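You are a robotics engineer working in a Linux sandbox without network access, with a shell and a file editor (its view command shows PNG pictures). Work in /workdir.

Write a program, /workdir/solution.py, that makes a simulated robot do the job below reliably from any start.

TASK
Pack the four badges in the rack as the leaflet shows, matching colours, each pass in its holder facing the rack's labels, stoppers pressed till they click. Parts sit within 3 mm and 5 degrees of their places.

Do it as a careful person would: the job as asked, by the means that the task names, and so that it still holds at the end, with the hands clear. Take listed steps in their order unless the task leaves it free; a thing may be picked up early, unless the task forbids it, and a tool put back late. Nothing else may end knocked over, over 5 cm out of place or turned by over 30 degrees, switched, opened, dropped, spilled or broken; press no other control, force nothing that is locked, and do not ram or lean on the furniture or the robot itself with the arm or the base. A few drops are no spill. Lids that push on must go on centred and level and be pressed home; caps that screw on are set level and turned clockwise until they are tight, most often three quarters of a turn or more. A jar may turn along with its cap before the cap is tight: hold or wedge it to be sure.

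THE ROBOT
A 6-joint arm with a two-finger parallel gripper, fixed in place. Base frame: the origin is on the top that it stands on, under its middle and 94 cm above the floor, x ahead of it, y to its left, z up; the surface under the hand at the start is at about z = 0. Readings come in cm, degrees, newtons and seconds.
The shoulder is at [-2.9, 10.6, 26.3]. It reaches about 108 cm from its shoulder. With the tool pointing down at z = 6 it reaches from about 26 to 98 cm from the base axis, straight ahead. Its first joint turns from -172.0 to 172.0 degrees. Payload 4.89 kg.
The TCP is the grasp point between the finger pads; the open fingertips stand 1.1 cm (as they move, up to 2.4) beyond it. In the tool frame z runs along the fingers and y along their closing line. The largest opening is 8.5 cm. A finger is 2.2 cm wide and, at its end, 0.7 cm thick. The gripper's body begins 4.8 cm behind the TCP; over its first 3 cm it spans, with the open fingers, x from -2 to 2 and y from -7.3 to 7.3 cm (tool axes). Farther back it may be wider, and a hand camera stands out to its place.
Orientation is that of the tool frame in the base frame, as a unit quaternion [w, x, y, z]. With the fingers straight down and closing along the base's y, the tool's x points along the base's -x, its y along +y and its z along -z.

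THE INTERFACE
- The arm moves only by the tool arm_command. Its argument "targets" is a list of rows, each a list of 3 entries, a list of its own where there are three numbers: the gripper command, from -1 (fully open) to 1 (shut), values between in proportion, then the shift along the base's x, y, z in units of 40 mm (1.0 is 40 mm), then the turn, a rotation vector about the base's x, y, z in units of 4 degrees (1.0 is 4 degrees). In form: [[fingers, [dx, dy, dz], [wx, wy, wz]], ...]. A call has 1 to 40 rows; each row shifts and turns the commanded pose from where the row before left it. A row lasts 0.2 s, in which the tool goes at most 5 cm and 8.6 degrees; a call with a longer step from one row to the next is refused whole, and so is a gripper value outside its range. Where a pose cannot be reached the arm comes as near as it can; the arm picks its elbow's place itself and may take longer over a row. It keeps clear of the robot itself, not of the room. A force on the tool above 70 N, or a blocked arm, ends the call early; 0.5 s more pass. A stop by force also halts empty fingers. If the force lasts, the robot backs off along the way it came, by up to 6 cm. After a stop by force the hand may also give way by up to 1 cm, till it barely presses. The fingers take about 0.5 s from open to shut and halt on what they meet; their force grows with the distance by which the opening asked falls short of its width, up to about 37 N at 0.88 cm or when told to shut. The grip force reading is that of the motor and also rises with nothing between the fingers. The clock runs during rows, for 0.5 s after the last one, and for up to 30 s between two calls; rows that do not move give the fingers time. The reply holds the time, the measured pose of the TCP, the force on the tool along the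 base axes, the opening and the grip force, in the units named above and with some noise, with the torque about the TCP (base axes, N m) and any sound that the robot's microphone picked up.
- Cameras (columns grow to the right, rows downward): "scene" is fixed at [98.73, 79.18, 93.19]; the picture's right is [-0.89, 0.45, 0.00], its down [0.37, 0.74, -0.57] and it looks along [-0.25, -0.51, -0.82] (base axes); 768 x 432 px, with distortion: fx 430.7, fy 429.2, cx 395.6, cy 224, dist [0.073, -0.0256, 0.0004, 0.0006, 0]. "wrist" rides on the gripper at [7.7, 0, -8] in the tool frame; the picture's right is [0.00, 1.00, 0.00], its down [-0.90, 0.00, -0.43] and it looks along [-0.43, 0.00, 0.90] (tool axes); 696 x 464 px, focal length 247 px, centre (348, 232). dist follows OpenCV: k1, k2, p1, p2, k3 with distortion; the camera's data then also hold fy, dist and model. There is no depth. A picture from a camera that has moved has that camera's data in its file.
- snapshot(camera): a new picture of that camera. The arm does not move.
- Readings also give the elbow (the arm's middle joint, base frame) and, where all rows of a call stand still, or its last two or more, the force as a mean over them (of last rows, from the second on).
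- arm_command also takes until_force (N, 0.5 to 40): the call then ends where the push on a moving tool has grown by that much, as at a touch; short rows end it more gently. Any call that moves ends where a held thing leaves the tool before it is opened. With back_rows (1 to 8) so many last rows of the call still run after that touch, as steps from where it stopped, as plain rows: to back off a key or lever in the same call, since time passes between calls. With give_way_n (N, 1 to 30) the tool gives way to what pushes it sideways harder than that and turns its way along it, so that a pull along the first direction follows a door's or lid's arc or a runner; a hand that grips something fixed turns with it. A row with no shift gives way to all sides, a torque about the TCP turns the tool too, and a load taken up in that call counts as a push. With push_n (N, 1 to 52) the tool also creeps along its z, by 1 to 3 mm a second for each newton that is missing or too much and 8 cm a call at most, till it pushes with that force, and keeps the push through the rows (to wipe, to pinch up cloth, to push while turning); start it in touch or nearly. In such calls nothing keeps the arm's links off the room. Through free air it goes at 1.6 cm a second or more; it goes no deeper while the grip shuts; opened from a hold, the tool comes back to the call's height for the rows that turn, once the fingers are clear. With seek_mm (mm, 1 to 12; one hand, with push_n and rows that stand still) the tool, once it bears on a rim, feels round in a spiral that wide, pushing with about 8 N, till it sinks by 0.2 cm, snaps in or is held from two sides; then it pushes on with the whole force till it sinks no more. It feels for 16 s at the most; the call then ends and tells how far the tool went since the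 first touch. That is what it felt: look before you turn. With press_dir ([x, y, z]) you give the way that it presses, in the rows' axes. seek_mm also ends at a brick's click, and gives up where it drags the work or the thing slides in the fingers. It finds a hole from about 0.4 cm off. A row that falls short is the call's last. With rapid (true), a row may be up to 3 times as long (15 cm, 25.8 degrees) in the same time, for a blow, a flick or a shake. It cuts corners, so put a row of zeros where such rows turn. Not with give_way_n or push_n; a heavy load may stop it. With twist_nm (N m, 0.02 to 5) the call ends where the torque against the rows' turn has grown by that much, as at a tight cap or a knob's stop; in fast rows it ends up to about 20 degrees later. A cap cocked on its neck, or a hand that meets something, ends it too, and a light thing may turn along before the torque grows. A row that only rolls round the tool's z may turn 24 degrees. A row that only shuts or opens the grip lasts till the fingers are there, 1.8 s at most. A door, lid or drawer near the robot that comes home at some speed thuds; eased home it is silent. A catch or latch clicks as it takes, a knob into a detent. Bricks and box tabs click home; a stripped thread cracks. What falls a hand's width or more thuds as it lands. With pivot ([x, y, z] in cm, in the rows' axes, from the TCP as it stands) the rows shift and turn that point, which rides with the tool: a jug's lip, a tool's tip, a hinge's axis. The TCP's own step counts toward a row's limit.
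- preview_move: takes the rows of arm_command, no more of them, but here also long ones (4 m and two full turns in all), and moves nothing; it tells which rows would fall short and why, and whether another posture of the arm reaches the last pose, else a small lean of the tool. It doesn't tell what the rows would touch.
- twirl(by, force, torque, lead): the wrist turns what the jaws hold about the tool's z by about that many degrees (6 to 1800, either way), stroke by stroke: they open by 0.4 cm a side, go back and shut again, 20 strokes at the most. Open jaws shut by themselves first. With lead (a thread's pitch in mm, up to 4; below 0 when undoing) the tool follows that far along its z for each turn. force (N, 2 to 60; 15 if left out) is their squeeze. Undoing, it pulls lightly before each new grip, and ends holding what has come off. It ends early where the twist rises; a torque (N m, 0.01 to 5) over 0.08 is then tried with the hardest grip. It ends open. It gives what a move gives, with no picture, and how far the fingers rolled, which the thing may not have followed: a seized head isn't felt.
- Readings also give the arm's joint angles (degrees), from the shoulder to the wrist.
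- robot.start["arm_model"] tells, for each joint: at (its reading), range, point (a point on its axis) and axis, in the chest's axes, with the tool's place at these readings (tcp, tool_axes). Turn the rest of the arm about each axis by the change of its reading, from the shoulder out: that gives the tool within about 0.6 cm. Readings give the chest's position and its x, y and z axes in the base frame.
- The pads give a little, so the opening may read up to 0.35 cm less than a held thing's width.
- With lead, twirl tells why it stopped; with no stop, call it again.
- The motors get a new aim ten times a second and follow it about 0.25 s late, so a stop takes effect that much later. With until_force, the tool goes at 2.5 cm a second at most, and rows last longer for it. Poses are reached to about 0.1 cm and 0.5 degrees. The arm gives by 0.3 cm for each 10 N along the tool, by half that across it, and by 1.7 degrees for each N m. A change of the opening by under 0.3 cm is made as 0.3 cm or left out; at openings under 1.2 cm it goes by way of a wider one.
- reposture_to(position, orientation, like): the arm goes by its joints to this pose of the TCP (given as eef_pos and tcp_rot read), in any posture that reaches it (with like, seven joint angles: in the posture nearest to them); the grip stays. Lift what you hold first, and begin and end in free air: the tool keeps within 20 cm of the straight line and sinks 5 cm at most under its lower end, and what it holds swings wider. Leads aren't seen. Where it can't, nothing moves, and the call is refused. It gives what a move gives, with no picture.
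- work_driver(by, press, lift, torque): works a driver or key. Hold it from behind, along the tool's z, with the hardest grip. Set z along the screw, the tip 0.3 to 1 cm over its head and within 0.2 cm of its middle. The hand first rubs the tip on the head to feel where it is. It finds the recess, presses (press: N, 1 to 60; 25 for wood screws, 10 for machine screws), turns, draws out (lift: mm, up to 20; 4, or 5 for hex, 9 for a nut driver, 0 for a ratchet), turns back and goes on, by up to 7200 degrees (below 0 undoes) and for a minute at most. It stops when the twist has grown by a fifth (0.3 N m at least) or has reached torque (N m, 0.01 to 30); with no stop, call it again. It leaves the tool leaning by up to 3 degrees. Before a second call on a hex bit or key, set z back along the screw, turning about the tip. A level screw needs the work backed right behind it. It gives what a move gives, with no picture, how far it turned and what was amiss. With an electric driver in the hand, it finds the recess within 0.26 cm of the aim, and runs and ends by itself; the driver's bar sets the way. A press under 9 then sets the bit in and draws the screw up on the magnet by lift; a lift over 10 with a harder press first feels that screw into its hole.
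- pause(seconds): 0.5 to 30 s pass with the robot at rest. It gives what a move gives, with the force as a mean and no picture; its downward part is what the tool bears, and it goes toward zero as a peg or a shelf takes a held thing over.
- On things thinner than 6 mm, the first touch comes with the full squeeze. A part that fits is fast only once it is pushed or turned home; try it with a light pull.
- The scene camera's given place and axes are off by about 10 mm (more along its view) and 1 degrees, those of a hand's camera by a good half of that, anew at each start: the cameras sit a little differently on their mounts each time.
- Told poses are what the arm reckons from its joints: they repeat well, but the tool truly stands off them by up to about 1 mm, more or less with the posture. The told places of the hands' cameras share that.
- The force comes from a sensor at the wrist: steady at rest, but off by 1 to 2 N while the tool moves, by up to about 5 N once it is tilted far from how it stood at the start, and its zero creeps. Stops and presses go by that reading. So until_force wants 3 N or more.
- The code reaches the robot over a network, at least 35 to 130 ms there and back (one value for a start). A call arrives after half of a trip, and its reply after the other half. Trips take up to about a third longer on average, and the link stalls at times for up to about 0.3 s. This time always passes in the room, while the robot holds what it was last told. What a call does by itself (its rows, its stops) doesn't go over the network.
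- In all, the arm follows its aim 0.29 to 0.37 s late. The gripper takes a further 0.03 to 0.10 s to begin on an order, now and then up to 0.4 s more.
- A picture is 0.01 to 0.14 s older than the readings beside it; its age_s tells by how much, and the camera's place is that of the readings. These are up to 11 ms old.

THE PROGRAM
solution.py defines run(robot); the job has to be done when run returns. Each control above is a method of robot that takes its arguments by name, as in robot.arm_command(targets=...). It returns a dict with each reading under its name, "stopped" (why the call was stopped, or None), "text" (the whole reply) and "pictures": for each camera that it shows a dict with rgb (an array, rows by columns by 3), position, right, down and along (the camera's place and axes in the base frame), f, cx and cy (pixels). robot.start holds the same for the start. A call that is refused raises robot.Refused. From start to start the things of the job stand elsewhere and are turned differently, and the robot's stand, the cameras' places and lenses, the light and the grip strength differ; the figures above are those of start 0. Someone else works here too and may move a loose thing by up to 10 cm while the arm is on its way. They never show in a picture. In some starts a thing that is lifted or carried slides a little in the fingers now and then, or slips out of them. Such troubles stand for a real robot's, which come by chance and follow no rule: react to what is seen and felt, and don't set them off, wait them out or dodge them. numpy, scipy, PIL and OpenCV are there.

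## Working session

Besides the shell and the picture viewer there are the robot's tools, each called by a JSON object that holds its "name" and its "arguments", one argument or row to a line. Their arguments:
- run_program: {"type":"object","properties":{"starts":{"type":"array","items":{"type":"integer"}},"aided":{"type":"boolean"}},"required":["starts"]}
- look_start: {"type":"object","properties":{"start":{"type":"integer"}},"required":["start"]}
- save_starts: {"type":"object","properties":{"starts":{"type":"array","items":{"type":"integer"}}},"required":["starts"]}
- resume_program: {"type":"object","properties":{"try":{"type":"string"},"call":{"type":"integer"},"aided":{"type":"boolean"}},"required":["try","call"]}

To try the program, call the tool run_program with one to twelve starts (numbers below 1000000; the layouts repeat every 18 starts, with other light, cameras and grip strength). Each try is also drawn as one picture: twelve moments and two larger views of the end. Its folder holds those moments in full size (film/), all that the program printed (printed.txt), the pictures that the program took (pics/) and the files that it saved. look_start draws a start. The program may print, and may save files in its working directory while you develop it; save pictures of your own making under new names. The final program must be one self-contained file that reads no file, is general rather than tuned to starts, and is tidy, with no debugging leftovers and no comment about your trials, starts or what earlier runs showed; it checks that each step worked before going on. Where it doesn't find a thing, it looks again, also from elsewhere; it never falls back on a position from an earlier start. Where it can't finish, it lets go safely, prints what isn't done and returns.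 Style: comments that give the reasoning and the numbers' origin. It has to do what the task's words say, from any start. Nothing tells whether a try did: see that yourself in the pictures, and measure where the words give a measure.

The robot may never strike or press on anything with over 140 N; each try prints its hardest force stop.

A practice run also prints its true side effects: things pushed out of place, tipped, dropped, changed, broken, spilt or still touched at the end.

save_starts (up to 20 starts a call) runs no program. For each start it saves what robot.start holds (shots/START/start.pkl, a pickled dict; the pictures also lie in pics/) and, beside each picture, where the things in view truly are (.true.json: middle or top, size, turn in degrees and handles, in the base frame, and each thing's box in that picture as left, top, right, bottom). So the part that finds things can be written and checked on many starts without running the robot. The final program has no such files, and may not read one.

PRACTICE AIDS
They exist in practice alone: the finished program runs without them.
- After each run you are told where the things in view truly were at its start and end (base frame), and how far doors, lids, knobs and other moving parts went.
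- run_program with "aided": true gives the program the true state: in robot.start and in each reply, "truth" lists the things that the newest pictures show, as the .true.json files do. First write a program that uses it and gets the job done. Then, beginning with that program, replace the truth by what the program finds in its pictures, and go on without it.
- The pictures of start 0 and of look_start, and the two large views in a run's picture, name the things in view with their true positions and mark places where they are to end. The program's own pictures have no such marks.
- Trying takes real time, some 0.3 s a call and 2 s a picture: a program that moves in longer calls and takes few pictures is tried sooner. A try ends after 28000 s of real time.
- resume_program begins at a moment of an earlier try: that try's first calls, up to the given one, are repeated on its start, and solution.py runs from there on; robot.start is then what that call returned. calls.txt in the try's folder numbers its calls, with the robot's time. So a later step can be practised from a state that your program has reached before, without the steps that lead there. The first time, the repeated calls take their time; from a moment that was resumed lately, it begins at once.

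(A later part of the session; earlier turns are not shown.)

```bash
cd /workdir; cmp solution.py data/final_062.py && echo same; wc -l solution.py src/*.py; cat runs/062_start236/printed.txt; ls runs/062_start236 runs/062_start236/pics | head -150
```

```text
same
  2240 solution.py
   143 src/a_base.py
   151 src/b_shapes.py
   444 src/c_vision.py
   166 src/d_reach.py
   142 src/dd_fallen.py
   135 src/e_arm.py
   484 src/f_kit.py
   681 src/g_pack.py
  4586 total
Setback: a part slipped out of the fingers
Setback: a part slipped out of the fingers
Setback: a part slipped out of the fingers
Setback: the grip read 0.0 cm
Setback: the grip read 0.0 cm
Setback: the grip read 0.0 cm
Setback: the grip read 0.0 cm
Stopped: too many tries at one part
Not done: badge 1 of 4 lacks its stopper
Not done: badge 2 of 4 lacks its stopper
Not done: badge 3 of 4 lacks its pass, stopper
Not done: badge 4 of 4 lacks its stopper
runs/062_start236:
calls.txt
film
film.png
pics
printed.txt
solution.py

runs/062_start236/pics:
000_scene.json
000_scene.png
000_wrist.json
000_wrist.png
003_wrist.json
003_wrist.png
006_wrist.json
006_wrist.png
008_wrist.json
008_wrist.png
011_wrist.json
011_wrist.png
013_wrist.json
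013_wrist.png
016_wrist.json
016_wrist.png
018_wrist.json
018_wrist.png
021_wrist.json
021_wrist.png
023_wrist.json
023_wrist.png
026_wrist.json
026_wrist.png
028_wrist.json
028_wrist.png
031_wrist.json
031_wrist.png
033_wrist.json
033_wrist.png
036_wrist.json
036_wrist.png
039_wrist.json
039_wrist.png
041_wrist.json
041_wrist.png
045_wrist.json
045_wrist.png
053_wrist.json
053_wrist.png
067_wrist.json
067_wrist.png
075_wrist.json
075_wrist.png
089_wrist.json
089_wrist.png
101_wrist.json
101_wrist.png
109_wrist.json
109_wrist.png
122_wrist.json
122_wrist.png
129_wrist.json
129_wrist.png
142_wrist.json
142_wrist.png
152_wrist.json
152_wrist.png
155_wrist.json
155_wrist.png
158_wrist.json
158_wrist.png
160_wrist.json
160_wrist.png
163_wrist.json
163_wrist.png
166_wrist.json
166_wrist.png
173_wrist.json
173_wrist.png
185_wrist.json
185_wrist.png
192_wrist.json
192_wrist.png
204_wrist.json
204_wrist.png
210_wrist.json
210_wrist.png
222_wrist.json
222_wrist.png
230_wrist.json
230_wrist.png
233_wrist.json
233_wrist.png
237_wrist.json
237_wrist.png
239_wrist.json
239_wrist.png
241_wrist.json
241_wrist.png
243_wrist.json
243_wrist.png
246_wrist.json
246_wrist.png
254_wrist.json
254_wrist.png
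257_wrist.json
257_wrist.png
260_wrist.json
260_wrist.png
262_wrist.json
262_wrist.png
265_wrist.json
265_wrist.png
267_wrist.json
267_wrist.png
270_wrist.json
270_wrist.png
276_wrist.json
276_wrist.png
287_wrist.json
287_wrist.png
289_wrist.json
289_wrist.png
293_wrist.json
293_wrist.png
299_wrist.json
299_wrist.png
321_wrist.json
321_wrist.png
328_wrist.json
328_wrist.png
350_wrist.json
350_wrist.png
356_wrist.json
356_wrist.png
378_wrist.json
378_wrist.png
386_wrist.json
386_wrist.png
389_wrist.json
389_wrist.png
392_wrist.json
392_wrist.png
394_wrist.json
394_wrist.png
396_wrist.json
396_wrist.png
398_wrist.json
398_wrist.png
400_wrist.json
```

```bash
cd /workdir; cat src/g_pack.py
```

```text
# -------------------------------------------------------------------------------- packing

CARRY = 26.5                            # a part's top over its pocket: a sleeve then clears the sleeves in the rack
LAST_RESORT = -0.25                     # a clearance that uses up what the arm's model has in hand
# Where to try, in cm along and across the pocket, as long as a part lands on a rim.
FEEL = [(0, 0), (0, 0), (0.3, 0), (-0.3, 0), (0, 0.2), (0, -0.2), (0.6, 0), (-0.6, 0), (1.0, 0), (-1.0, 0)]


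class Packer:
    def __init__(self, robot):
        self.arm = Arm(robot)
        self.kit = Kit(self.arm)
        self.grasp = None               # the tool's pose in the frame of the thing that it holds
        self.origin = None              # where that thing was taken from, and by which hold

    def pocket(self, k, turned):
        return self.kit.rack @ shift(POCKET_X[k]) @ turn(z=turned)

    def plan(self, kind, pose, name, pockets, most, aside=0):
        """(grasp, pocket, turn) with the least lean that serves both to take a part and to put it in."""
        room, hold = self.kit.room(name), kind.hold
        heights = (1.2 if kind is SLEEVE else RIM + hold.depth - hold.top, CARRY - hold.top)
        for pair in itertools.batched((shift(aside) @ grasp for grasp in grasps(hold, most)), 2):
            options = []
            for grasp in pair:
                way_in = [above(pose @ grasp, z) for z in (0, 2, 4)] + [raised(pose @ grasp, max(hold.top + 2, 6))]
                if room.admits(way_in, hold.opening):
                    roll = inverse(pose @ grasp)[5]
                    for k, turned in itertools.product(pockets, (0,) if kind in MARKS else (0, 180)):
                        tools = [self.pocket(k, turned) @ shift(z=z) @ grasp for z in heights]
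                        if self.kit.room(name, k).admits(tools, hold.opening):
                            # The far pockets come first, since the arm would have to lean over the near ones.
                            way = abs(self.arm.joints[5] - roll) + abs(roll - inverse(tools[0])[5])
                            options.append((-reach_of(tools[0]) // 3, way, (grasp, k, turned)))
            if options:
                return min(options, key=lambda option: option[:2])[2]
        return None

    def hover(self, pose, grasp, hold):
        """Brings the open hand just over a grasp and takes a picture there."""
        _TAG[0] = 'hover'  #DBG
        self.arm.grip(hold.opening)
        self.arm.travel(above(pose @ grasp, hold.depth + 3), self.kit.room())
        return self.arm.look()

    def take(self, pose, grasp, hold, slack, askew=False):
        """Goes down on a thing and grips it; gives it up again if the width isn't right.

        A thing that lies askew to the pads shows its width only once it is lifted enough to tip into line.
        """
        arm, tool = self.arm, pose @ grasp
        # Across a sleeve's width the jaws have only 0.1 cm to spare, so they feel their way over it.
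        for _ in range(9 if hold.opening - hold.width < 0.5 else 1):
            arm.straight(above(tool, hold.depth + 2.5))
            torque = arm.reply["ft_torque"]
            if arrived := arm.straight(tool, step=0.3, until_force=5) or gap(arm.pose, tool)[0] < 0.2:
                break
            # The twist tells which finger has landed; the hand shifts that way.
            side = np.sign(np.cross(UP, np.subtract(arm.reply["ft_torque"], torque)) @ tool[:3, 1])
            log('! landed', side, arm.pose[2, 3] - tool[2, 3], np.subtract(arm.reply["ft_torque"], torque))  #DBG
            tool = tool @ shift(y=0.08 * side)
        if arrived:
            arm.grip(0)
        # The pads line the thing up between them; in their plane it stays as it stood.
        move, spin = step_between(np.eye(4), inv(tool) @ arm.pose)
        if arrived and askew:
            arm.rise(4, step=0.5)
        if not arrived or abs(arm.opening - hold.width) > min(slack, hold.width * 0.6):
            felt = f"the grip read {arm.opening} cm" if arrived else arm.reply["stopped"]
            self.let_go(hold)
            raise Lost(felt)
        self.grasp, arm.held = grasp @ shift(move[0], 0, move[2]) @ turn(y=spin[1]), arm.opening
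        self.origin = pose, hold

    def lift(self, kind):
        arm = self.arm
        _TAG[0] = 'gripped ' + kind.name; self.arm.look(); _HELD[:] = kind.name, self.grasp, kind.size[2]; tcheck('gripped', kind.name, self.arm.pose @ inv(self.grasp), kind.size[2])  #DBG
        arm.load = apply(inv(self.grasp), filled([kind.body], 2.5))
        if not arm.rise(max(kind.size[2] + 2, 6), step=1.5):
            raise Trouble(f"stopped while lifting: {arm.reply['stopped']}")

    def let_go(self, hold):
        _HELD[:] = []  #DBG
        self.arm.grip(hold.opening if hold.width > 1 else 1.6)
        self.arm.straight(above(self.arm.aim, hold.depth + 3))

    def bring(self, kind, k, turned):
        """Carries the held part over its pocket, and sees that the rack is still there."""
        def go_over():
            arm.travel(self.pocket(k, turned) @ shift(z=CARRY - height) @ self.grasp, kit.room())

        arm, kit = self.arm, self.kit
        half_x, half_y, height = kind.size
        moved = np.inf
        for _ in range(4):
            go_over()
            _TAG[0] = 'over pocket'  #DBG
            view, pose = arm.look(), arm.pose @ inv(self.grasp)
            tcheck('carried', kind.name, pose, height)  #DBG
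            if kind is SLEEVE and (slid := slid_sleeve(view, pose)) is not None:
                log('! slid in hand', *step_between(pose, slid)); tcheck('carried', kind.name, slid, height)  #DBG
                pose, self.grasp = slid, inv(slid) @ arm.pose
                go_over()
            held = [(pose, [block(0, 0, half_x, half_y + 0.2, -0.5, height)])]
            seen = kit.rack if moved < 1 else confirm([view], LABELLED_RACK, kit.rack, kit.rack_hiders(held))
            if seen is not None:
                kit.rack = seen
                return self.pocket(k, turned)
            moved = kit.study_rack()
        raise Trouble("the rack does not stay in its place")

    def put(self, place, x, y, z, step=0.5, force=6):
        """Moves the held part's foot to a spot in the place's frame, or to a touch; returns the height it got to."""
        self.arm.straight(place @ shift(x, y, z) @ self.grasp, step, until_force=force)
        log('   foot', (x, y, z), apply(inv(place) @ self.arm.pose @ inv(self.grasp), (0, 0, 0)))  #DBG
        return self.foot()

    def enter(self, place, y, rim, depth, firm=4):
        """Lowers the held part past a rim, feeling round if it lands on it; returns the x that worked."""
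        for attempt, (dx, dy) in enumerate(FEEL):
            if self.put(place, dx, y + dy, rim + 2.0) > rim + 2.5:
                raise Trouble("something is in the way over the pocket")
            foot = self.put(place, dx, y + dy, rim - depth, 0.15, force=4)
            if rim - depth + 0.15 <= foot < rim - 0.15:     # in the rim's chamfer, which will centre it
                foot = self.put(place, dx, y + dy, rim - depth - 0.3, 0.15, force=firm)
            if foot < rim - depth + 0.15:
                return dx
            self.arm.rise(1.2)
            if attempt == 0:
                self.gauge(place, rim)
        raise Trouble("the part would not go in")

    def gauge(self, place, rim):
        """Sets the held part down on the rim's front wall, to feel how far it has slid in the fingers."""
        self.put(place, 0, 0.9, rim + 2.0)
        foot = self.put(place, 0, 0.9, rim - 0.4, 0.15, force=4)
        log('! gauge', foot - rim)  #DBG
        if foot > rim + 0.1:
            self.grasp = raised(self.grasp, foot - rim)
        self.arm.rise(1.0)

    def insert_sleeve(self, place):
        x = self.enter(place, 0, 4.0, 1.0, firm=15)
        if not 0.5 < self.put(place, x / 2, 0, 0, 0.2, force=12) < 2.5:
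            raise Trouble("the sleeve did not come down on its pocket's floor")

    def insert_bundle(self, place):
        # The gripped plate lies 0.14 behind the bundle's middle.
        x = self.enter(place, -0.14, RIM, 1.0)
        foot = RIM + 0.25 + BUNDLE.hold.depth - BUNDLE.hold.top
        if self.put(place, x, -0.14, foot, 0.4, force=5) > foot + 0.3:
            raise Trouble("the bundle stuck in its sleeve")

    def insert_pass(self, place):
        """The holder's slot is 0.18 wide and the holder has 0.25 of play, so the slot can't be aimed
        at.  The pass goes down in front of the holder's plate, backs up to it and follows it in."""
        self.enter(place, 0.45, RIM, 2.0)
        for x, back in [(0, -0.2)] + [(x, -0.28) for x in (0, 0.25, -0.25, 0.5, -0.5, 0.8, -0.8)]:
            self.put(place, x, 0.3, 10.6)
            self.put(place, x, back, 10.6, 0.2)
            if self.put(place, x, back, 8.6, 0.12, force=3.5) < 8.8:
                break
            self.put(place, x, back, 10.6)
        else:
            raise Trouble("the pass did not find its holder's slot")
        foot = RIM + 0.25 + PASS.hold.depth - PASS.hold.top
        self.put(place, x, 0, 8.3, 0.2, force=3.5)
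        if self.put(place, x, 0, foot, 0.25, force=3.5) > foot + 0.3:
            raise Trouble("the pass stuck in its holder")
        # The holder may have landed 0.35 off the middle.  The pass has up to 0.14 of play in it,
        # so strokes that die away shove it to the middle whatever that play is.
        for x in (0.24, -0.2, 0.16, -0.12, 0.08, 0):
            self.put(place, x, 0, foot, 0.1, force=3.5)

    def insert_stopper(self, place):
        """Returns whether it clicked; that takes about 20 N."""
        self.enter(place, 0, RIM, 0.35, firm=10)
        self.arm.rise(-3.0, 0.12, until_force=28)
        return bool(self.arm.reply.get("heard"))

    def press(self, opening, height, force):
        """Lowers the empty fingertips to a height, or until they press with a force; returns how low they got."""
        def tips():
            return apply(arm.pose, [(x, 0, finger_tip(opening)) for x in (-1.1, 1.1)])[:, 2].min()

        arm = self.arm
        arm.grip(opening)
        start = arm.aim
        arm.rise(height - tips(), 0.25, until_force=force)
        reached = tips()
        log('   pressed', reached, arm.reply.get('heard'))  #DBG
        arm.straight(start)
        return reached

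    def foot(self):
        """The height of the held part's foot, or of where it would be."""
        return (self.arm.pose @ inv(self.grasp))[2, 3]

    def insert(self, kind, k, turned):
        """Gets the held part into its place at pocket k; returns whether something clicked."""
        method = (self.insert_sleeve, self.insert_bundle, self.insert_pass, self.insert_stopper)[STEPS.index(kind)]
        for tries_left in (2, 1, 0):
            place = self.bring(kind, k, turned)
            try:
                return method(place)
            except Lost:
                # From so low a part can only have fallen into its place.
                if self.foot() > {SLEEVE: 3.5, PASS: 9.0}.get(kind, RIM - 0.2):
                    raise
                return False
            except Trouble as trouble:
                log('! insert', trouble)  #DBG
                self.arm.rise(CARRY - kind.size[2] - self.foot(), step=1)
                if not tries_left:
                    raise
                self.kit.study_rack()

    def install(self, kind, k, turned):
        """Puts the held part in at pocket k, lets go of it, and feels that it has gone all the way down."""
        clicked = self.insert(kind, k, turned)
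        self.let_go(kind.hold)
        # Half open, the fingertips bear on a sleeve's walls; shut, they fit between them.
        opening, top, force = {SLEEVE: (1.2, RIM, 12), STOPPER: (0, RIM + 1.1, 30)}.get(kind, (0, RIM, 6))
        for tries_left in () if clicked else (1, 0):
            reached = self.press(opening, top - 0.3 - force / 30, force)
            if kind not in MARKS and reached < top - 0.45:
                raise Lost(f"the {kind.name} was not felt in its place")
            if reached < top + 0.3:
                break
            if not tries_left:
                raise Stuck(f"a {kind.name} stands too high in its place")
        self.kit.packed[k] += 1
        _TAG[0] = 'placed ' + kind.name; self.arm.look(); tcheck(f'placed {bool(clicked)}', kind.name, self.pocket(k, turned) @ shift(z={SLEEVE: 1.2, BUNDLE: 1.5, PASS: 1.9, STOPPER: 12.2}[kind]), kind.size[2])  #DBG

    def pack_from(self, kind):
        """Takes one more part from its stand to the rack."""
        kit, stand = self.kit, self.kit.stands[kind]
        if not stand.studied:
            kit.study(kind)
        open_pockets = [k for k in range(4) if kit.packed[k] == STEPS.index(kind)]

        def plan(slot, most):
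            pockets = [k for k in open_pockets if stand.parts[slot][0] in (None, kit.labels[k])]
            # A pass that has fallen into the stand may lean on this one, so it is then gripped by its outer half.
            outward = -np.sign((inv(stand.part(slot)) @ stand.pose)[0, 3]) * (kind is PASS and bool(kit.strays))
            return self.plan(kind, stand.part(slot), (kind, slot), pockets, most, 1.4 * outward)

        slots = sorted(stand.parts, key=lambda slot: reach_of(stand.part(slot)))
        slot, chosen = next(((slot, found) for slot in slots if (found := plan(slot, 30))), (None, None))
        if not chosen:
            if len(slots) < 4 and any(self.pull_nearer(stand, lambda: all(plan(slot, most) for slot in slots[::-1]))
                                      for most in (20, 30)):
                return
            slot, chosen = next(((slot, found) for slot in slots if (found := plan(slot, 55))), (None, None))
        if not chosen:
            raise Trouble(f"no {kind.name} is within reach")
        grasp, k, turned = chosen
        log('== take', kind.name, slot, stand.parts[slot], 'pocket', k, 'lean', np.degrees(np.arccos(-grasp[2, 2])))  #DBG
        pose = self.approach(stand, inv(stand.pose) @ stand.part(slot), grasp, kind.hold)
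        with self.minding(Stray(kind, stand.parts.pop(slot)[0])):
            self.take(pose, grasp, kind.hold, 0.12)
            self.lift(kind)
            self.install(kind, k, turned)

    @contextlib.contextmanager
    def minding(self, stray):
        """If the work on a part fails, sets it down again unless it has fallen, and looks where it is."""
        try:
            yield
        except Trouble:
            self.put_back()
            self.look_for(stray)
            raise

    def put_back(self):
        """Sets down what the hand holds where it came from."""
        with contextlib.suppress(Lost):
            if self.arm.held:
                log('! put back')  #DBG
                pose, hold = self.origin
                self.arm.travel(raised(pose @ self.grasp, 8), self.kit.room())
                self.arm.straight(raised(pose @ self.grasp, -0.4), step=0.3, until_force=4)
< truncated lines 285-410 >
...                  log('== drag', kind.name, length, bearing, 'lean', np.degrees(np.arccos(-tool[2, 2])))  #DBG
                    with self.minding(stray):
                        arm.grip(0)
                        arm.travel(raised(tool, 5), kit.room())
                        arm.straight(raised(tool, -0.8), step=0.2, until_force=4)
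                        if gap(arm.pose, tool)[0] > 0.6:
                            raise Trouble(f"the fingertips did not come down on the {kind.name}")
                        arm.follow([], rest=4, push_n=8, press_dir=[0, 0, -1])
                        arm.straight(strokes[-1] @ arm.aim, step=0.3, push_n=8, press_dir=[0, 0, -1])
                    stray.pose = strokes[-1] @ pose
                    self.look_for(stray)
                    return True
        return False

    def set_down(self, berth):
        """Lowers the held part to a touch; if it lands on a gap's wall, it tries to either side."""
        arm = self.arm
        arm.travel(raised(berth @ self.grasp, 5), self.kit.room())
        for aside in (0, 0.4, -0.4, 0.8, -0.8):
            tool = berth @ shift(y=aside) @ self.grasp
            arm.straight(raised(tool, 3))
            arm.straight(raised(tool, -0.4), step=0.3, until_force=4)
            log('! set down', aside, arm.pose[2, 3] - tool[2, 3])  #DBG
            if arm.pose[2, 3] < tool[2, 3] + 1:
                return
            arm.rise(1)

    def approach(self, stand, where, grasp, hold):
        """Hovers over a pose in a stand's frame and sees that the stand is still there; returns that pose."""
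        view = self.hover(stand.pose @ where, grasp, hold)
        seen = confirm([view], stand.kind.stand, stand.pose, self.kit.stand_hiders(stand))
        if seen is not None:
            stand.pose = seen
        elif self.kit.study(stand.kind) > 1:
            raise Trouble(f"the stand of the {stand.kind.name}s has been moved")
        else:
            self.hover(stand.pose @ where, grasp, hold)
        if hold is stand.kind.hold: tcheck('to take', stand.kind.name, stand.pose @ where, stand.kind.size[2])  #DBG
        return stand.pose @ where

    def pull_nearer(self, stand, good):
        """Slides a stand the shortest free way to where good() holds.  Returns whether it did."""
        start = stand.pose
        inward = np.degrees(np.arctan2(*(SHOULDER - start[:3, 3])[1::-1]))
        moves = itertools.product(range(2, 19, 2), range(-60, 61, 20), range(-75, 76, 15))
        for length, bearing, spin in sorted(moves, key=lambda m: m[0] + abs(m[1]) / 60 + abs(m[2]) / 8):
            goal = shift(*apply(turn(z=inward + bearing), (length, 0, 0))) @ start @ turn(z=spin)
            if self.slides_freely(stand, goal):
                stand.pose = goal
                fine = good()
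                stand.pose = start
                if fine and self.slide(stand, goal):
                    stand.home = start if stand.home is None else stand.home
                    return True
        return False

    def slides_freely(self, stand, goal):
        kind = stand.kind
        room = self.kit.room(kind, *((kind, slot) for slot in stand.parts))
        rim = filled([block(0, 0, *kind.base, 1.5, 1.5)], 1.5)
        gaps = [room.distance(apply(between(stand.pose, goal, t), rim)).min() for t in np.linspace(0, 1, 9)]
        footing = apply(goal, corners_of(*block(0, 0, 7, 6, 0, 0)))
        return min(gaps) > min(1.0, gaps[0] - 0.1) and self.kit.on_table(footing)

    def slide(self, stand, goal):
        """Slides a stand by an empty slot's wall.  Returns False if there is no such grip."""
        kind, start = stand.kind, stand.pose
        rooms = []
        for stand.pose in (goal, between(start, goal, 0.5), start):
            rooms.insert(0, (stand.pose, self.kit.room(kind)))
        spots = [shift(x + along, y + np.sign(y) * kind.handle_offset)
                 for along in (0, -1, 1, -2, 2) for x, y in kind.slots if (x, y) not in stand.parts]
        grips = [spot @ grasp for grasp in grasps(kind.handle, 50) for spot in spots]
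        for spare, grasp in itertools.product((0.3, LAST_RESORT), grips):
            if (all(room.admits([pose @ grasp, raised(pose @ grasp, 4.5)], kind.handle.opening, spare)
                    for pose, room in rooms) and abs(inverse(start @ grasp)[5] - inverse(goal @ grasp)[5]) < 120):
                break
        else:
            return False
        log('== slide', kind.name, xyy(inv(start) @ goal), grasp[:2, 3], 'lean', np.degrees(np.arccos(-grasp[2, 2])))  #DBG
        self.take(self.approach(stand, np.eye(4), grasp, kind.handle), grasp, kind.handle, 0.3)
        rows = 1 + int(max(np.divide(gap(stand.pose, goal), (0.5, 2))))
        way = [between(stand.pose, goal, (k + 1) / rows) @ self.grasp for k in range(rows)]
        try:
            self.arm.follow(way, until_force=12)
        finally:
            reached = self.arm.pose @ inv(self.grasp)
            stand.pose = flat(*reached[:2, 3], yaw_of(reached))
            log('! slid', xyy(inv(goal) @ reached), self.arm.reply['stopped'] and 'stopped')  #DBG
            self.arm.grip(kind.handle.opening)
            self.let_go(kind.handle)
        return True

    def pack_stopper(self):
        """Takes one more stopper to the rack; the farthest pocket, which is the hardest to serve, has first pick."""
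        kit = self.kit
        if not kit.stoppers:
            kit.seek_stoppers()
        pockets = sorted((k for k in range(4) if kit.packed[k] == 3), key=lambda k: -reach_of(self.pocket(k, 0)))
        plans = ((n, self.plan(STOPPER, pose, (STOPPER, n), [k], most))
                 for k in pockets for most in (0, 10, 20, 35) for n, pose in enumerate(kit.stoppers))
        n, chosen = next((plan for plan in plans if plan[1]), (0, None))
        if not chosen:
            return self.fetch_stopper(n, pockets[0])
        grasp, k, turned = chosen
        log('== take stopper', xyy(kit.stoppers[n]), 'pocket', k, 'lean', np.degrees(np.arccos(-grasp[2, 2])))  #DBG
        with self.at_stopper(n, grasp, STOPPER.hold) as pose:
            self.take(pose, grasp, STOPPER.hold, 0.12)
        with self.minding(Stray(STOPPER, None)):
            self.lift(STOPPER)
            self.install(STOPPER, k, turned)

    @contextlib.contextmanager
    def at_stopper(self, n, grasp, hold):
        """Hovers over a stopper and gives its exact pose; if the work on it fails, looks where it went."""
        kit = self.kit
        view = self.hover(kit.stoppers[n], grasp, hold)
        pose = kit.stoppers.pop(n)
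        fit = locate([view], STOPPER_HEAD, pose, 1.5, 10, lambda _: kit.hiders(), wooden=False)
        log('stopper check', xyy(inv(pose) @ fit.pose), fit.support)  #DBG
        try:
            if fit.support < FOUND:
                raise Trouble("a stopper is not where it was")
            tcheck('to take', 'stopper', fit.pose, 1.7)  #DBG
            yield fit.pose
        except Trouble:
            kit.refind_stopper(pose, 14)
            raise

    def roomiest(self, n, options, spare):
        """Of (cost, grasp, hold) for a stopper, the (grasp, hold) that best keeps the arm clear; or None."""
        pose, room, merits = self.kit.stoppers[n], self.kit.room((STOPPER, n)), []
        for cost, grasp, hold in options:
            if room.admits([pose @ grasp, raised(pose @ grasp, 6)], hold.opening, spare):
                merits.append((min(room.clearance(inverse(pose @ grasp), hold.opening), 0.75) - cost, (grasp, hold)))
        log('roomiest', len(merits), max([m[0] for m in merits], default=0))  #DBG
        return max(merits, key=lambda merit: merit[0], default=(0, None))[1]

    def drag_stopper(self, n):
        """Draws a stopper that no grip reaches nearer, with the shut fingertips pressing on its near end."""
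        arm, kit, pose = self.arm, self.kit, self.kit.stoppers[n]
        end = min((shift(x, 0, STOPPER.hold.top) for x in (-3.9, 3.9)), key=lambda end: reach_of(pose @ end))
        inward = (SHOULDER - apply(pose @ end, (0, 0, 0))) * (1, 1, 0)
        outward = np.degrees(np.arctan2(-inward[1], -inward[0])) - yaw_of(pose)
        hold = Hold(STOPPER.hold.top, 0, 0, 0)
        # The hand leans away from the robot, so the lower finger's outer edge is what touches.
        touches = [(abs(skew) / 400, end @ turn(z=outward + skew) @ turn(y=-lean) @ turn(z=90 * side) @ DOWN
                    @ shift(0, -0.7 * side, -finger_tip(0)), hold)
                   for skew in range(-30, 31, 10) for lean in range(20, 56, 5) for side in (-1, 1)]
        grasp, _ = self.roomiest(n, touches, LAST_RESORT) or (None, None)
        stroke = shift(*inward * 2 / np.linalg.norm(inward))    # the fingertips slide too: it follows by 0.4 cm
        if grasp is None or not kit.room((STOPPER, n)).admits([stroke @ pose @ grasp], 0, LAST_RESORT):
            raise Trouble("a stopper lies out of reach")
        log('== drag stopper', xyy(pose), 'lean', np.degrees(np.arccos(-grasp[2, 2])))  #DBG
        with self.at_stopper(n, grasp, hold) as pose:
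            arm.straight(raised(pose @ grasp, 1))
            if not arm.straight(raised(pose @ grasp, -0.5), step=0.1, until_force=4):
                arm.straight(stroke @ arm.aim, step=0.3, until_force=15)
            arm.rise(4)
        kit.refind_stopper(pose, 10)

    def fetch_stopper(self, n, k):
        """Takes a stopper that lies far off or hemmed in by any grip, and lays it where pocket k can be served."""
        kit, pose, room = self.kit, self.kit.stoppers[n], self.kit.room((STOPPER, n))
        # Farther off its middle than 2 cm, a skew grip would squeeze it out of the fingers.
        chosen = self.roomiest(n, (
            (abs(skew) / 400 + abs(x) / 40 + (1 + grasp[2, 2]) / 3, shift(x) @ turn(z=skew) @ grasp,
             STOPPER.hold._replace(opening=4.0 + abs(skew) / 13))
            for x in (0, -2, 2) for skew in range(-30, 31, 15) for grasp in grasps(STOPPER.hold, 55)), 0.05)
        if not chosen:
            return self.drag_stopper(n)
        grasp, hold = chosen
        for goal in kit.free_places(pose, 6, 4, (STOPPER, n)):
            if (room.admits([goal @ grasp, raised(goal @ grasp, 6)], hold.opening, 0.5)
                    and room.admits([raised(goal, z) @ next(grasps(STOPPER.hold, 0)) for z in (1.5, 12)], 8.5, 1.5)
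                    and self.plan(STOPPER, goal, (STOPPER, n), [k], 35)):
                break
        else:
            raise Trouble("there is no free place to lay a stopper")
        log('== fetch stopper', xyy(pose), 'to', xyy(goal), xyy(grasp), 'lean', np.degrees(np.arccos(-grasp[2, 2])))  #DBG
        with self.at_stopper(n, grasp, hold) as pose:
            self.take(pose, grasp, hold, 1.2)
        with self.minding(Stray(STOPPER, None)):
            self.lift(STOPPER)
            self.arm.travel(raised(goal @ self.grasp, 5), kit.room())
            self.put(goal, 0, 0, -0.2, 0.3, force=4)
            self.let_go(hold)
        kit.refind_stopper(goal, 8)

    def restore(self, stand):
        """Slides an emptied stand back to where it was pulled from."""
        if not self.slide(stand, stand.home):
            print(f"Not done: the stand of the {stand.kind.name}s could not be put back.")
        elif gap(stand.pose, stand.home)[0] > 2:
            raise Trouble("a stand stopped short of its place")
        stand.home = None

    def advance(self):
        kit, kind = self.kit, STEPS[min(self.kit.packed)]
        if not kit.explored:
            return kit.explore()
        away = [stand for stand in kit.stands.values() if stand.home is not None and not stand.parts]
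        if self.arm.blocked:            # only the leaflet is tall enough for that: it may have been moved
            self.arm.blocked = False
            kit.find_leaflet(kit.survey())
        if any(stray.fresh and self.pack_stray(stray) for stray in list(kit.strays)):
            return
        if kit.strays and not (kit.stoppers if kind is STOPPER else kit.stands[kind].parts):
            # With its neighbours gone, a part may be easier to see and to grip.
            stray = min(kit.strays, key=lambda stray: stray.searches)
            stray.searches += 1
            if stray.searches > 2:
                raise Stuck(f"a {kind.name} has fallen where it can't be found or gripped")
            kit.track_down(stray, stray.spot)
        elif away:
            self.restore(away[0])
        elif kind is STOPPER:
            self.pack_stopper()
        else:
            self.pack_from(kind)

    def pack(self):
        effort = collections.Counter()  # spent on each part: a setback counts three times as much as a step
        while min(self.kit.packed) < 4:
            effort[sum(self.kit.packed)] += 1
            try:
                self.advance()
            except Trouble as trouble:
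                _HELD[:] = []; log('! setback', trouble); _TAG[0] = 'setback'; self.arm.look(); log('! truth', [(t['name'][:12], t['centre'], t['tilt']) for t in _TRUTH[0] or [] if t['tilt'] > 4])  #DBG
                if self.arm.held:
                    raise
                effort[sum(self.kit.packed)] += 2
                print("Setback:", trouble)
            if max(effort.values()) > 18:
                raise Stuck("too many tries at one part")

    def withdraw(self):
        """Sets down what the hand still holds where it came from, and takes the hand clear."""
        arm = self.arm
        with contextlib.suppress(Trouble):
            self.put_back()
        with contextlib.suppress(Trouble):
            high = perch(arm.pose, 30)
            if high is not None:
                arm.travel(forward(high)[0], self.kit.room())

    def report(self):
        for k, done in enumerate(self.kit.packed):
            if done < 4:
                print(f"Not done: badge {k + 1} of 4 lacks its", ", ".join(kind.name for kind in STEPS[done:]))
        for kind, stand in self.kit.stands.items():
            if stand.home is not None:
                print(f"Not done: the stand of the {kind.name}s has not been put back.")
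        if min(self.kit.packed) == 4:
            print("All four badges are packed.")


def run(robot):
    packer = Packer(robot)
    _P[0] = packer  #DBG
    try:
        packer.pack()
    except (Trouble, Stuck) as trouble:
        log('TROUBLE', trouble)  #DBG
        _TAG[0] = 'trouble'; packer.arm.look(); log('! truth', [(t['name'][:12], t['centre'], t['tilt']) for t in _TRUTH[0] or [] if t['tilt'] > 4])  #DBG
        print("Stopped:", trouble)
    except Exception as error:          # whatever went wrong, the hand still has to let go safely
        import traceback; log('TROUBLE', traceback.format_exc())  #DBG
        print("Stopped by an unforeseen error:", repr(error))
    packer.withdraw()
    packer.report()
    _TAG[0] = 'end'; packer.kit.rack is None or packer.kit.look_at(packer.kit.rack[:3, 3], yaw_of(packer.kit.rack) - 90, 12, 42, span=32 * packer.kit.rack[:3, 0]); log('cpu', time.process_time())  #DBG
```

```bash
cd /workdir; sed -n 283,425p src/g_pack.py
```

```text
                self.arm.travel(raised(pose @ self.grasp, 8), self.kit.room())
                self.arm.straight(raised(pose @ self.grasp, -0.4), step=0.3, until_force=4)
                self.let_go(hold)

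    def look_for(self, stray):
        """Finds a part that the hand has just lost or set down."""
        _HELD[:] = []; log('! lost', self.arm.pose[:3, 3], [(t['name'][:12], t['centre'], t['tilt']) for t in _TRUTH[0] or [] if t['tilt'] > 4])  #DBG
        spot = self.arm.pose[:3, 3]
        self.arm.rise(np.clip(22 - spot[2], 0, 8))
        if stray not in self.kit.strays:
            self.kit.strays.append(stray)
        self.kit.track_down(stray, spot)

    def pack_stray(self, stray):
        """Takes a fallen part to the rack, or first stands it up.  Returns False if no grip serves."""
        kit, kind, stray.fresh = self.kit, stray.kind, False
        pockets = [k for k in range(4) if kit.packed[k] == STEPS.index(kind) and stray.colour in (None, kit.labels[k])]

        def plan(pose):
            return self.plan(kind, pose, stray, pockets, 55)

        if kind is STOPPER and stray.pose[2, 2] > 0.98 and stray.pose[2, 3] < 0.3:     # it lies as the others do
            kit.strays.remove(stray)
            kit.stoppers.append(flat(*stray.pose[:2, 3], yaw_of(stray.pose)))
            return True
        # A pass that slants more than the hand can is gripped askew, by well under the pads' angle of friction.
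        top = shift(z=kind.hold.top - kind.hold.depth / 2)
        for askew in (0, 10, -10, 20, -20, 30, -30) if kind is PASS else (0,):
            pose = stray.pose @ top @ turn(x=askew) @ inv(top)
            if chosen := plan(pose):
                break
        else:
            return self.stand_up(stray, plan)
        grasp, k, turned = chosen
        log('== take stray', kind.name, 'askew', askew, 'pocket', k, 'lean', np.degrees(np.arccos(-grasp[2, 2])))  #DBG
        with self.minding(stray):
            self.take_stray(stray, pose, grasp, kind.hold, 0.12, askew)
            self.install(kind, k, turned)
        return True

    def take_stray(self, stray, pose, grasp, hold, slack, askew=False):
        self.hover(pose, grasp, hold)
        self.take(pose, grasp, hold, slack, askew)
        self.kit.strays.remove(stray)
        self.lift(stray.kind)

    def berths(self, stray, plan):
        """Places to stand a fallen part up in, from which plan(pose) finds a grip on its top."""
        kit = self.kit
        if stray.kind not in MARKS:
            places = list(filter(plan, itertools.islice(kit.handy_places(stray, 5, 2), 64)))
            if stray.kind is SLEEVE:
                return places
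            # Let go within 40 degrees of upright, a stopper settles on its plug.
            return [laid(place, angle) for angle in (0, 12, -12, 25, -25) for place in places]
        # A flat part stands in the gap between two slots of the sleeves' empty stand, and leans either way.
        kit.study(SLEEVE)
        gaps = [kit.stands[SLEEVE].pose @ shift(0, y, 1.0) @ turn(z=side) for y in (0, -3.8, 3.8) for side in (-90, 90)]
        ways = [(place, [lean for lean in (-20, 20) if plan(place @ turn(x=lean))]) for place in gaps]
        # Where only one way will do, it is set down with a bias to that side.
        return [place @ turn(x=0.3 * sum(leans)) for count in (2, 1) for place, leans in ways if len(leans) == count]

    def beds(self, stray):
        """Places to lay a fallen part down in the open: on either face, or on a side unless it is flat."""
        half_x, half_y, height = stray.kind.size
        for place in itertools.islice(self.kit.handy_places(stray, 4, height / 2), 400):
            if stray.kind is STOPPER:
                yield from (laid(place, angle) for angle in (90, -90, 105, -105))
            for rest in {SLEEVE: (0, 180, 90, 270), BUNDLE: (0, 180)}.get(stray.kind, ()):
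                yield place @ shift(0, height / 2, half_x if rest % 180 else half_y) @ turn(x=90) @ turn(z=rest)

    def stand_up(self, stray, plan):
        """Stands a fallen part up; if no grip serves for that, lays it where one does.  Returns whether it could."""
        def serves(pose, grasp, hold):
            tool = pose @ grasp
            # Down at a stopper's height, a hand that leans by over 50 degrees meets the table.
            return ((stray.kind is not STOPPER or tool[2, 2] < -0.64)
                    and room.admits([tool, above(tool, 2), above(tool, 4.5), raised(tool, 9)], hold.opening, 0.05))

        def moves(places):
            return ((place, pick) for place in places for pick in picks if serves(place, *pick))

        room = self.kit.room(stray)
        grips = grasps_by_ends() if stray.kind is STOPPER else list(grasps_fallen(stray.kind))
        picks = [grip for grip in grips if serves(stray.pose, *grip)]
        log('! picks', len(picks))  #DBG
        if not picks:
            return stray.kind is not PASS and self.drag(stray, lambda pose: any(serves(pose, *grip) for grip in grips))
        berths = self.berths(stray, plan)
        room = self.kit.room(stray)
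        berth, pick = next(moves(berths), (None, None))
        if not pick:
            onward = [grip for grip in grips if any(serves(place, *grip) for place in berths)]
            log('! onward', len(berths), len(onward))  #DBG
            beds = (bed for bed in self.beds(stray) if any(serves(bed, *grip) for grip in onward))
            berth, pick = next(moves(beds), (None, None))
        if not pick:
            return False
        log('== stand up', stray.kind.name, berth[:3, 3], berth[2, 2], 'grasp', pick[0][:3, 3], 'lean', np.degrees(np.arccos(-pick[0][2, 2])))  #DBG
        with self.minding(stray):
            self.take_stray(stray, stray.pose, *pick, 0.5)
            self.set_down(berth)
            _TAG[0] = 'set down'; self.arm.look(); tcheck('set', stray.kind.name, self.arm.pose @ inv(self.grasp), stray.kind.size[2])  #DBG
            self.let_go(pick[1])
        stray.pose = berth
        self.look_for(stray)
        return True

    def drag(self, stray, good):
        """Draws a hemmed-in part, under the shut fingertips, the shortest free way to where good(pose) holds.

        Returns whether it did.  Pressed with 8 N, a part follows them to within a tenth of the way.
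        """
        arm, kit, kind, pose = self.arm, self.kit, stray.kind, stray.pose
        room, body = kit.room(stray), apply(pose, filled([kind.body], 0.7)).clip((-np.inf, -np.inf, 0.5))
        # A bundle rests on its lanyard, which is below its middle.
        spots = apply(pose, [(x, 0, 4.25 if kind is BUNDLE else kind.size[2] / 2) for x in (0, -2, 2)])
        tools = [tool for lean in (0, 15, 30) for spot in spots for tool in pokes(spot + kind.size[1] * UP, lean)
                 if body[:, 2].max() < 5 and room.admits([tool, raised(tool, 5)], 0)]
        for length, bearing in itertools.product((3, 5, 8, 12) if tools else (), range(0, 360, 20)):
            strokes = [shift(*apply(turn(z=bearing), (t, 0, 0))) for t in range(length + 1)]
            gaps = [room.distance(apply(stroke, body)).min() for stroke in strokes]
            if (min(gaps) < min(0.45, gaps[0] - 0.1) or not kit.on_table(apply(strokes[-1], spots))
                    or not all(good(stroke @ pose) for stroke in strokes[-2:])):
                continue
            for tool in tools:
                if room.admits([stroke @ tool for stroke in strokes] + [raised(strokes[-1] @ tool, 5)], 0):
                    log('== drag', kind.name, length, bearing, 'lean', np.degrees(np.arccos(-tool[2, 2])))  #DBG
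                    with self.minding(stray):
                        arm.grip(0)
                        arm.travel(raised(tool, 5), kit.room())
                        arm.straight(raised(tool, -0.8), step=0.2, until_force=4)
                        if gap(arm.pose, tool)[0] > 0.6:
                            raise Trouble(f"the fingertips did not come down on the {kind.name}")
                        arm.follow([], rest=4, push_n=8, press_dir=[0, 0, -1])
                        arm.straight(strokes[-1] @ arm.aim, step=0.3, push_n=8, press_dir=[0, 0, -1])
                    stray.pose = strokes[-1] @ pose
                    self.look_for(stray)
                    return True
        return False

    def set_down(self, berth):
        """Lowers the held part to a touch; if it lands on a gap's wall, it tries to either side."""
```

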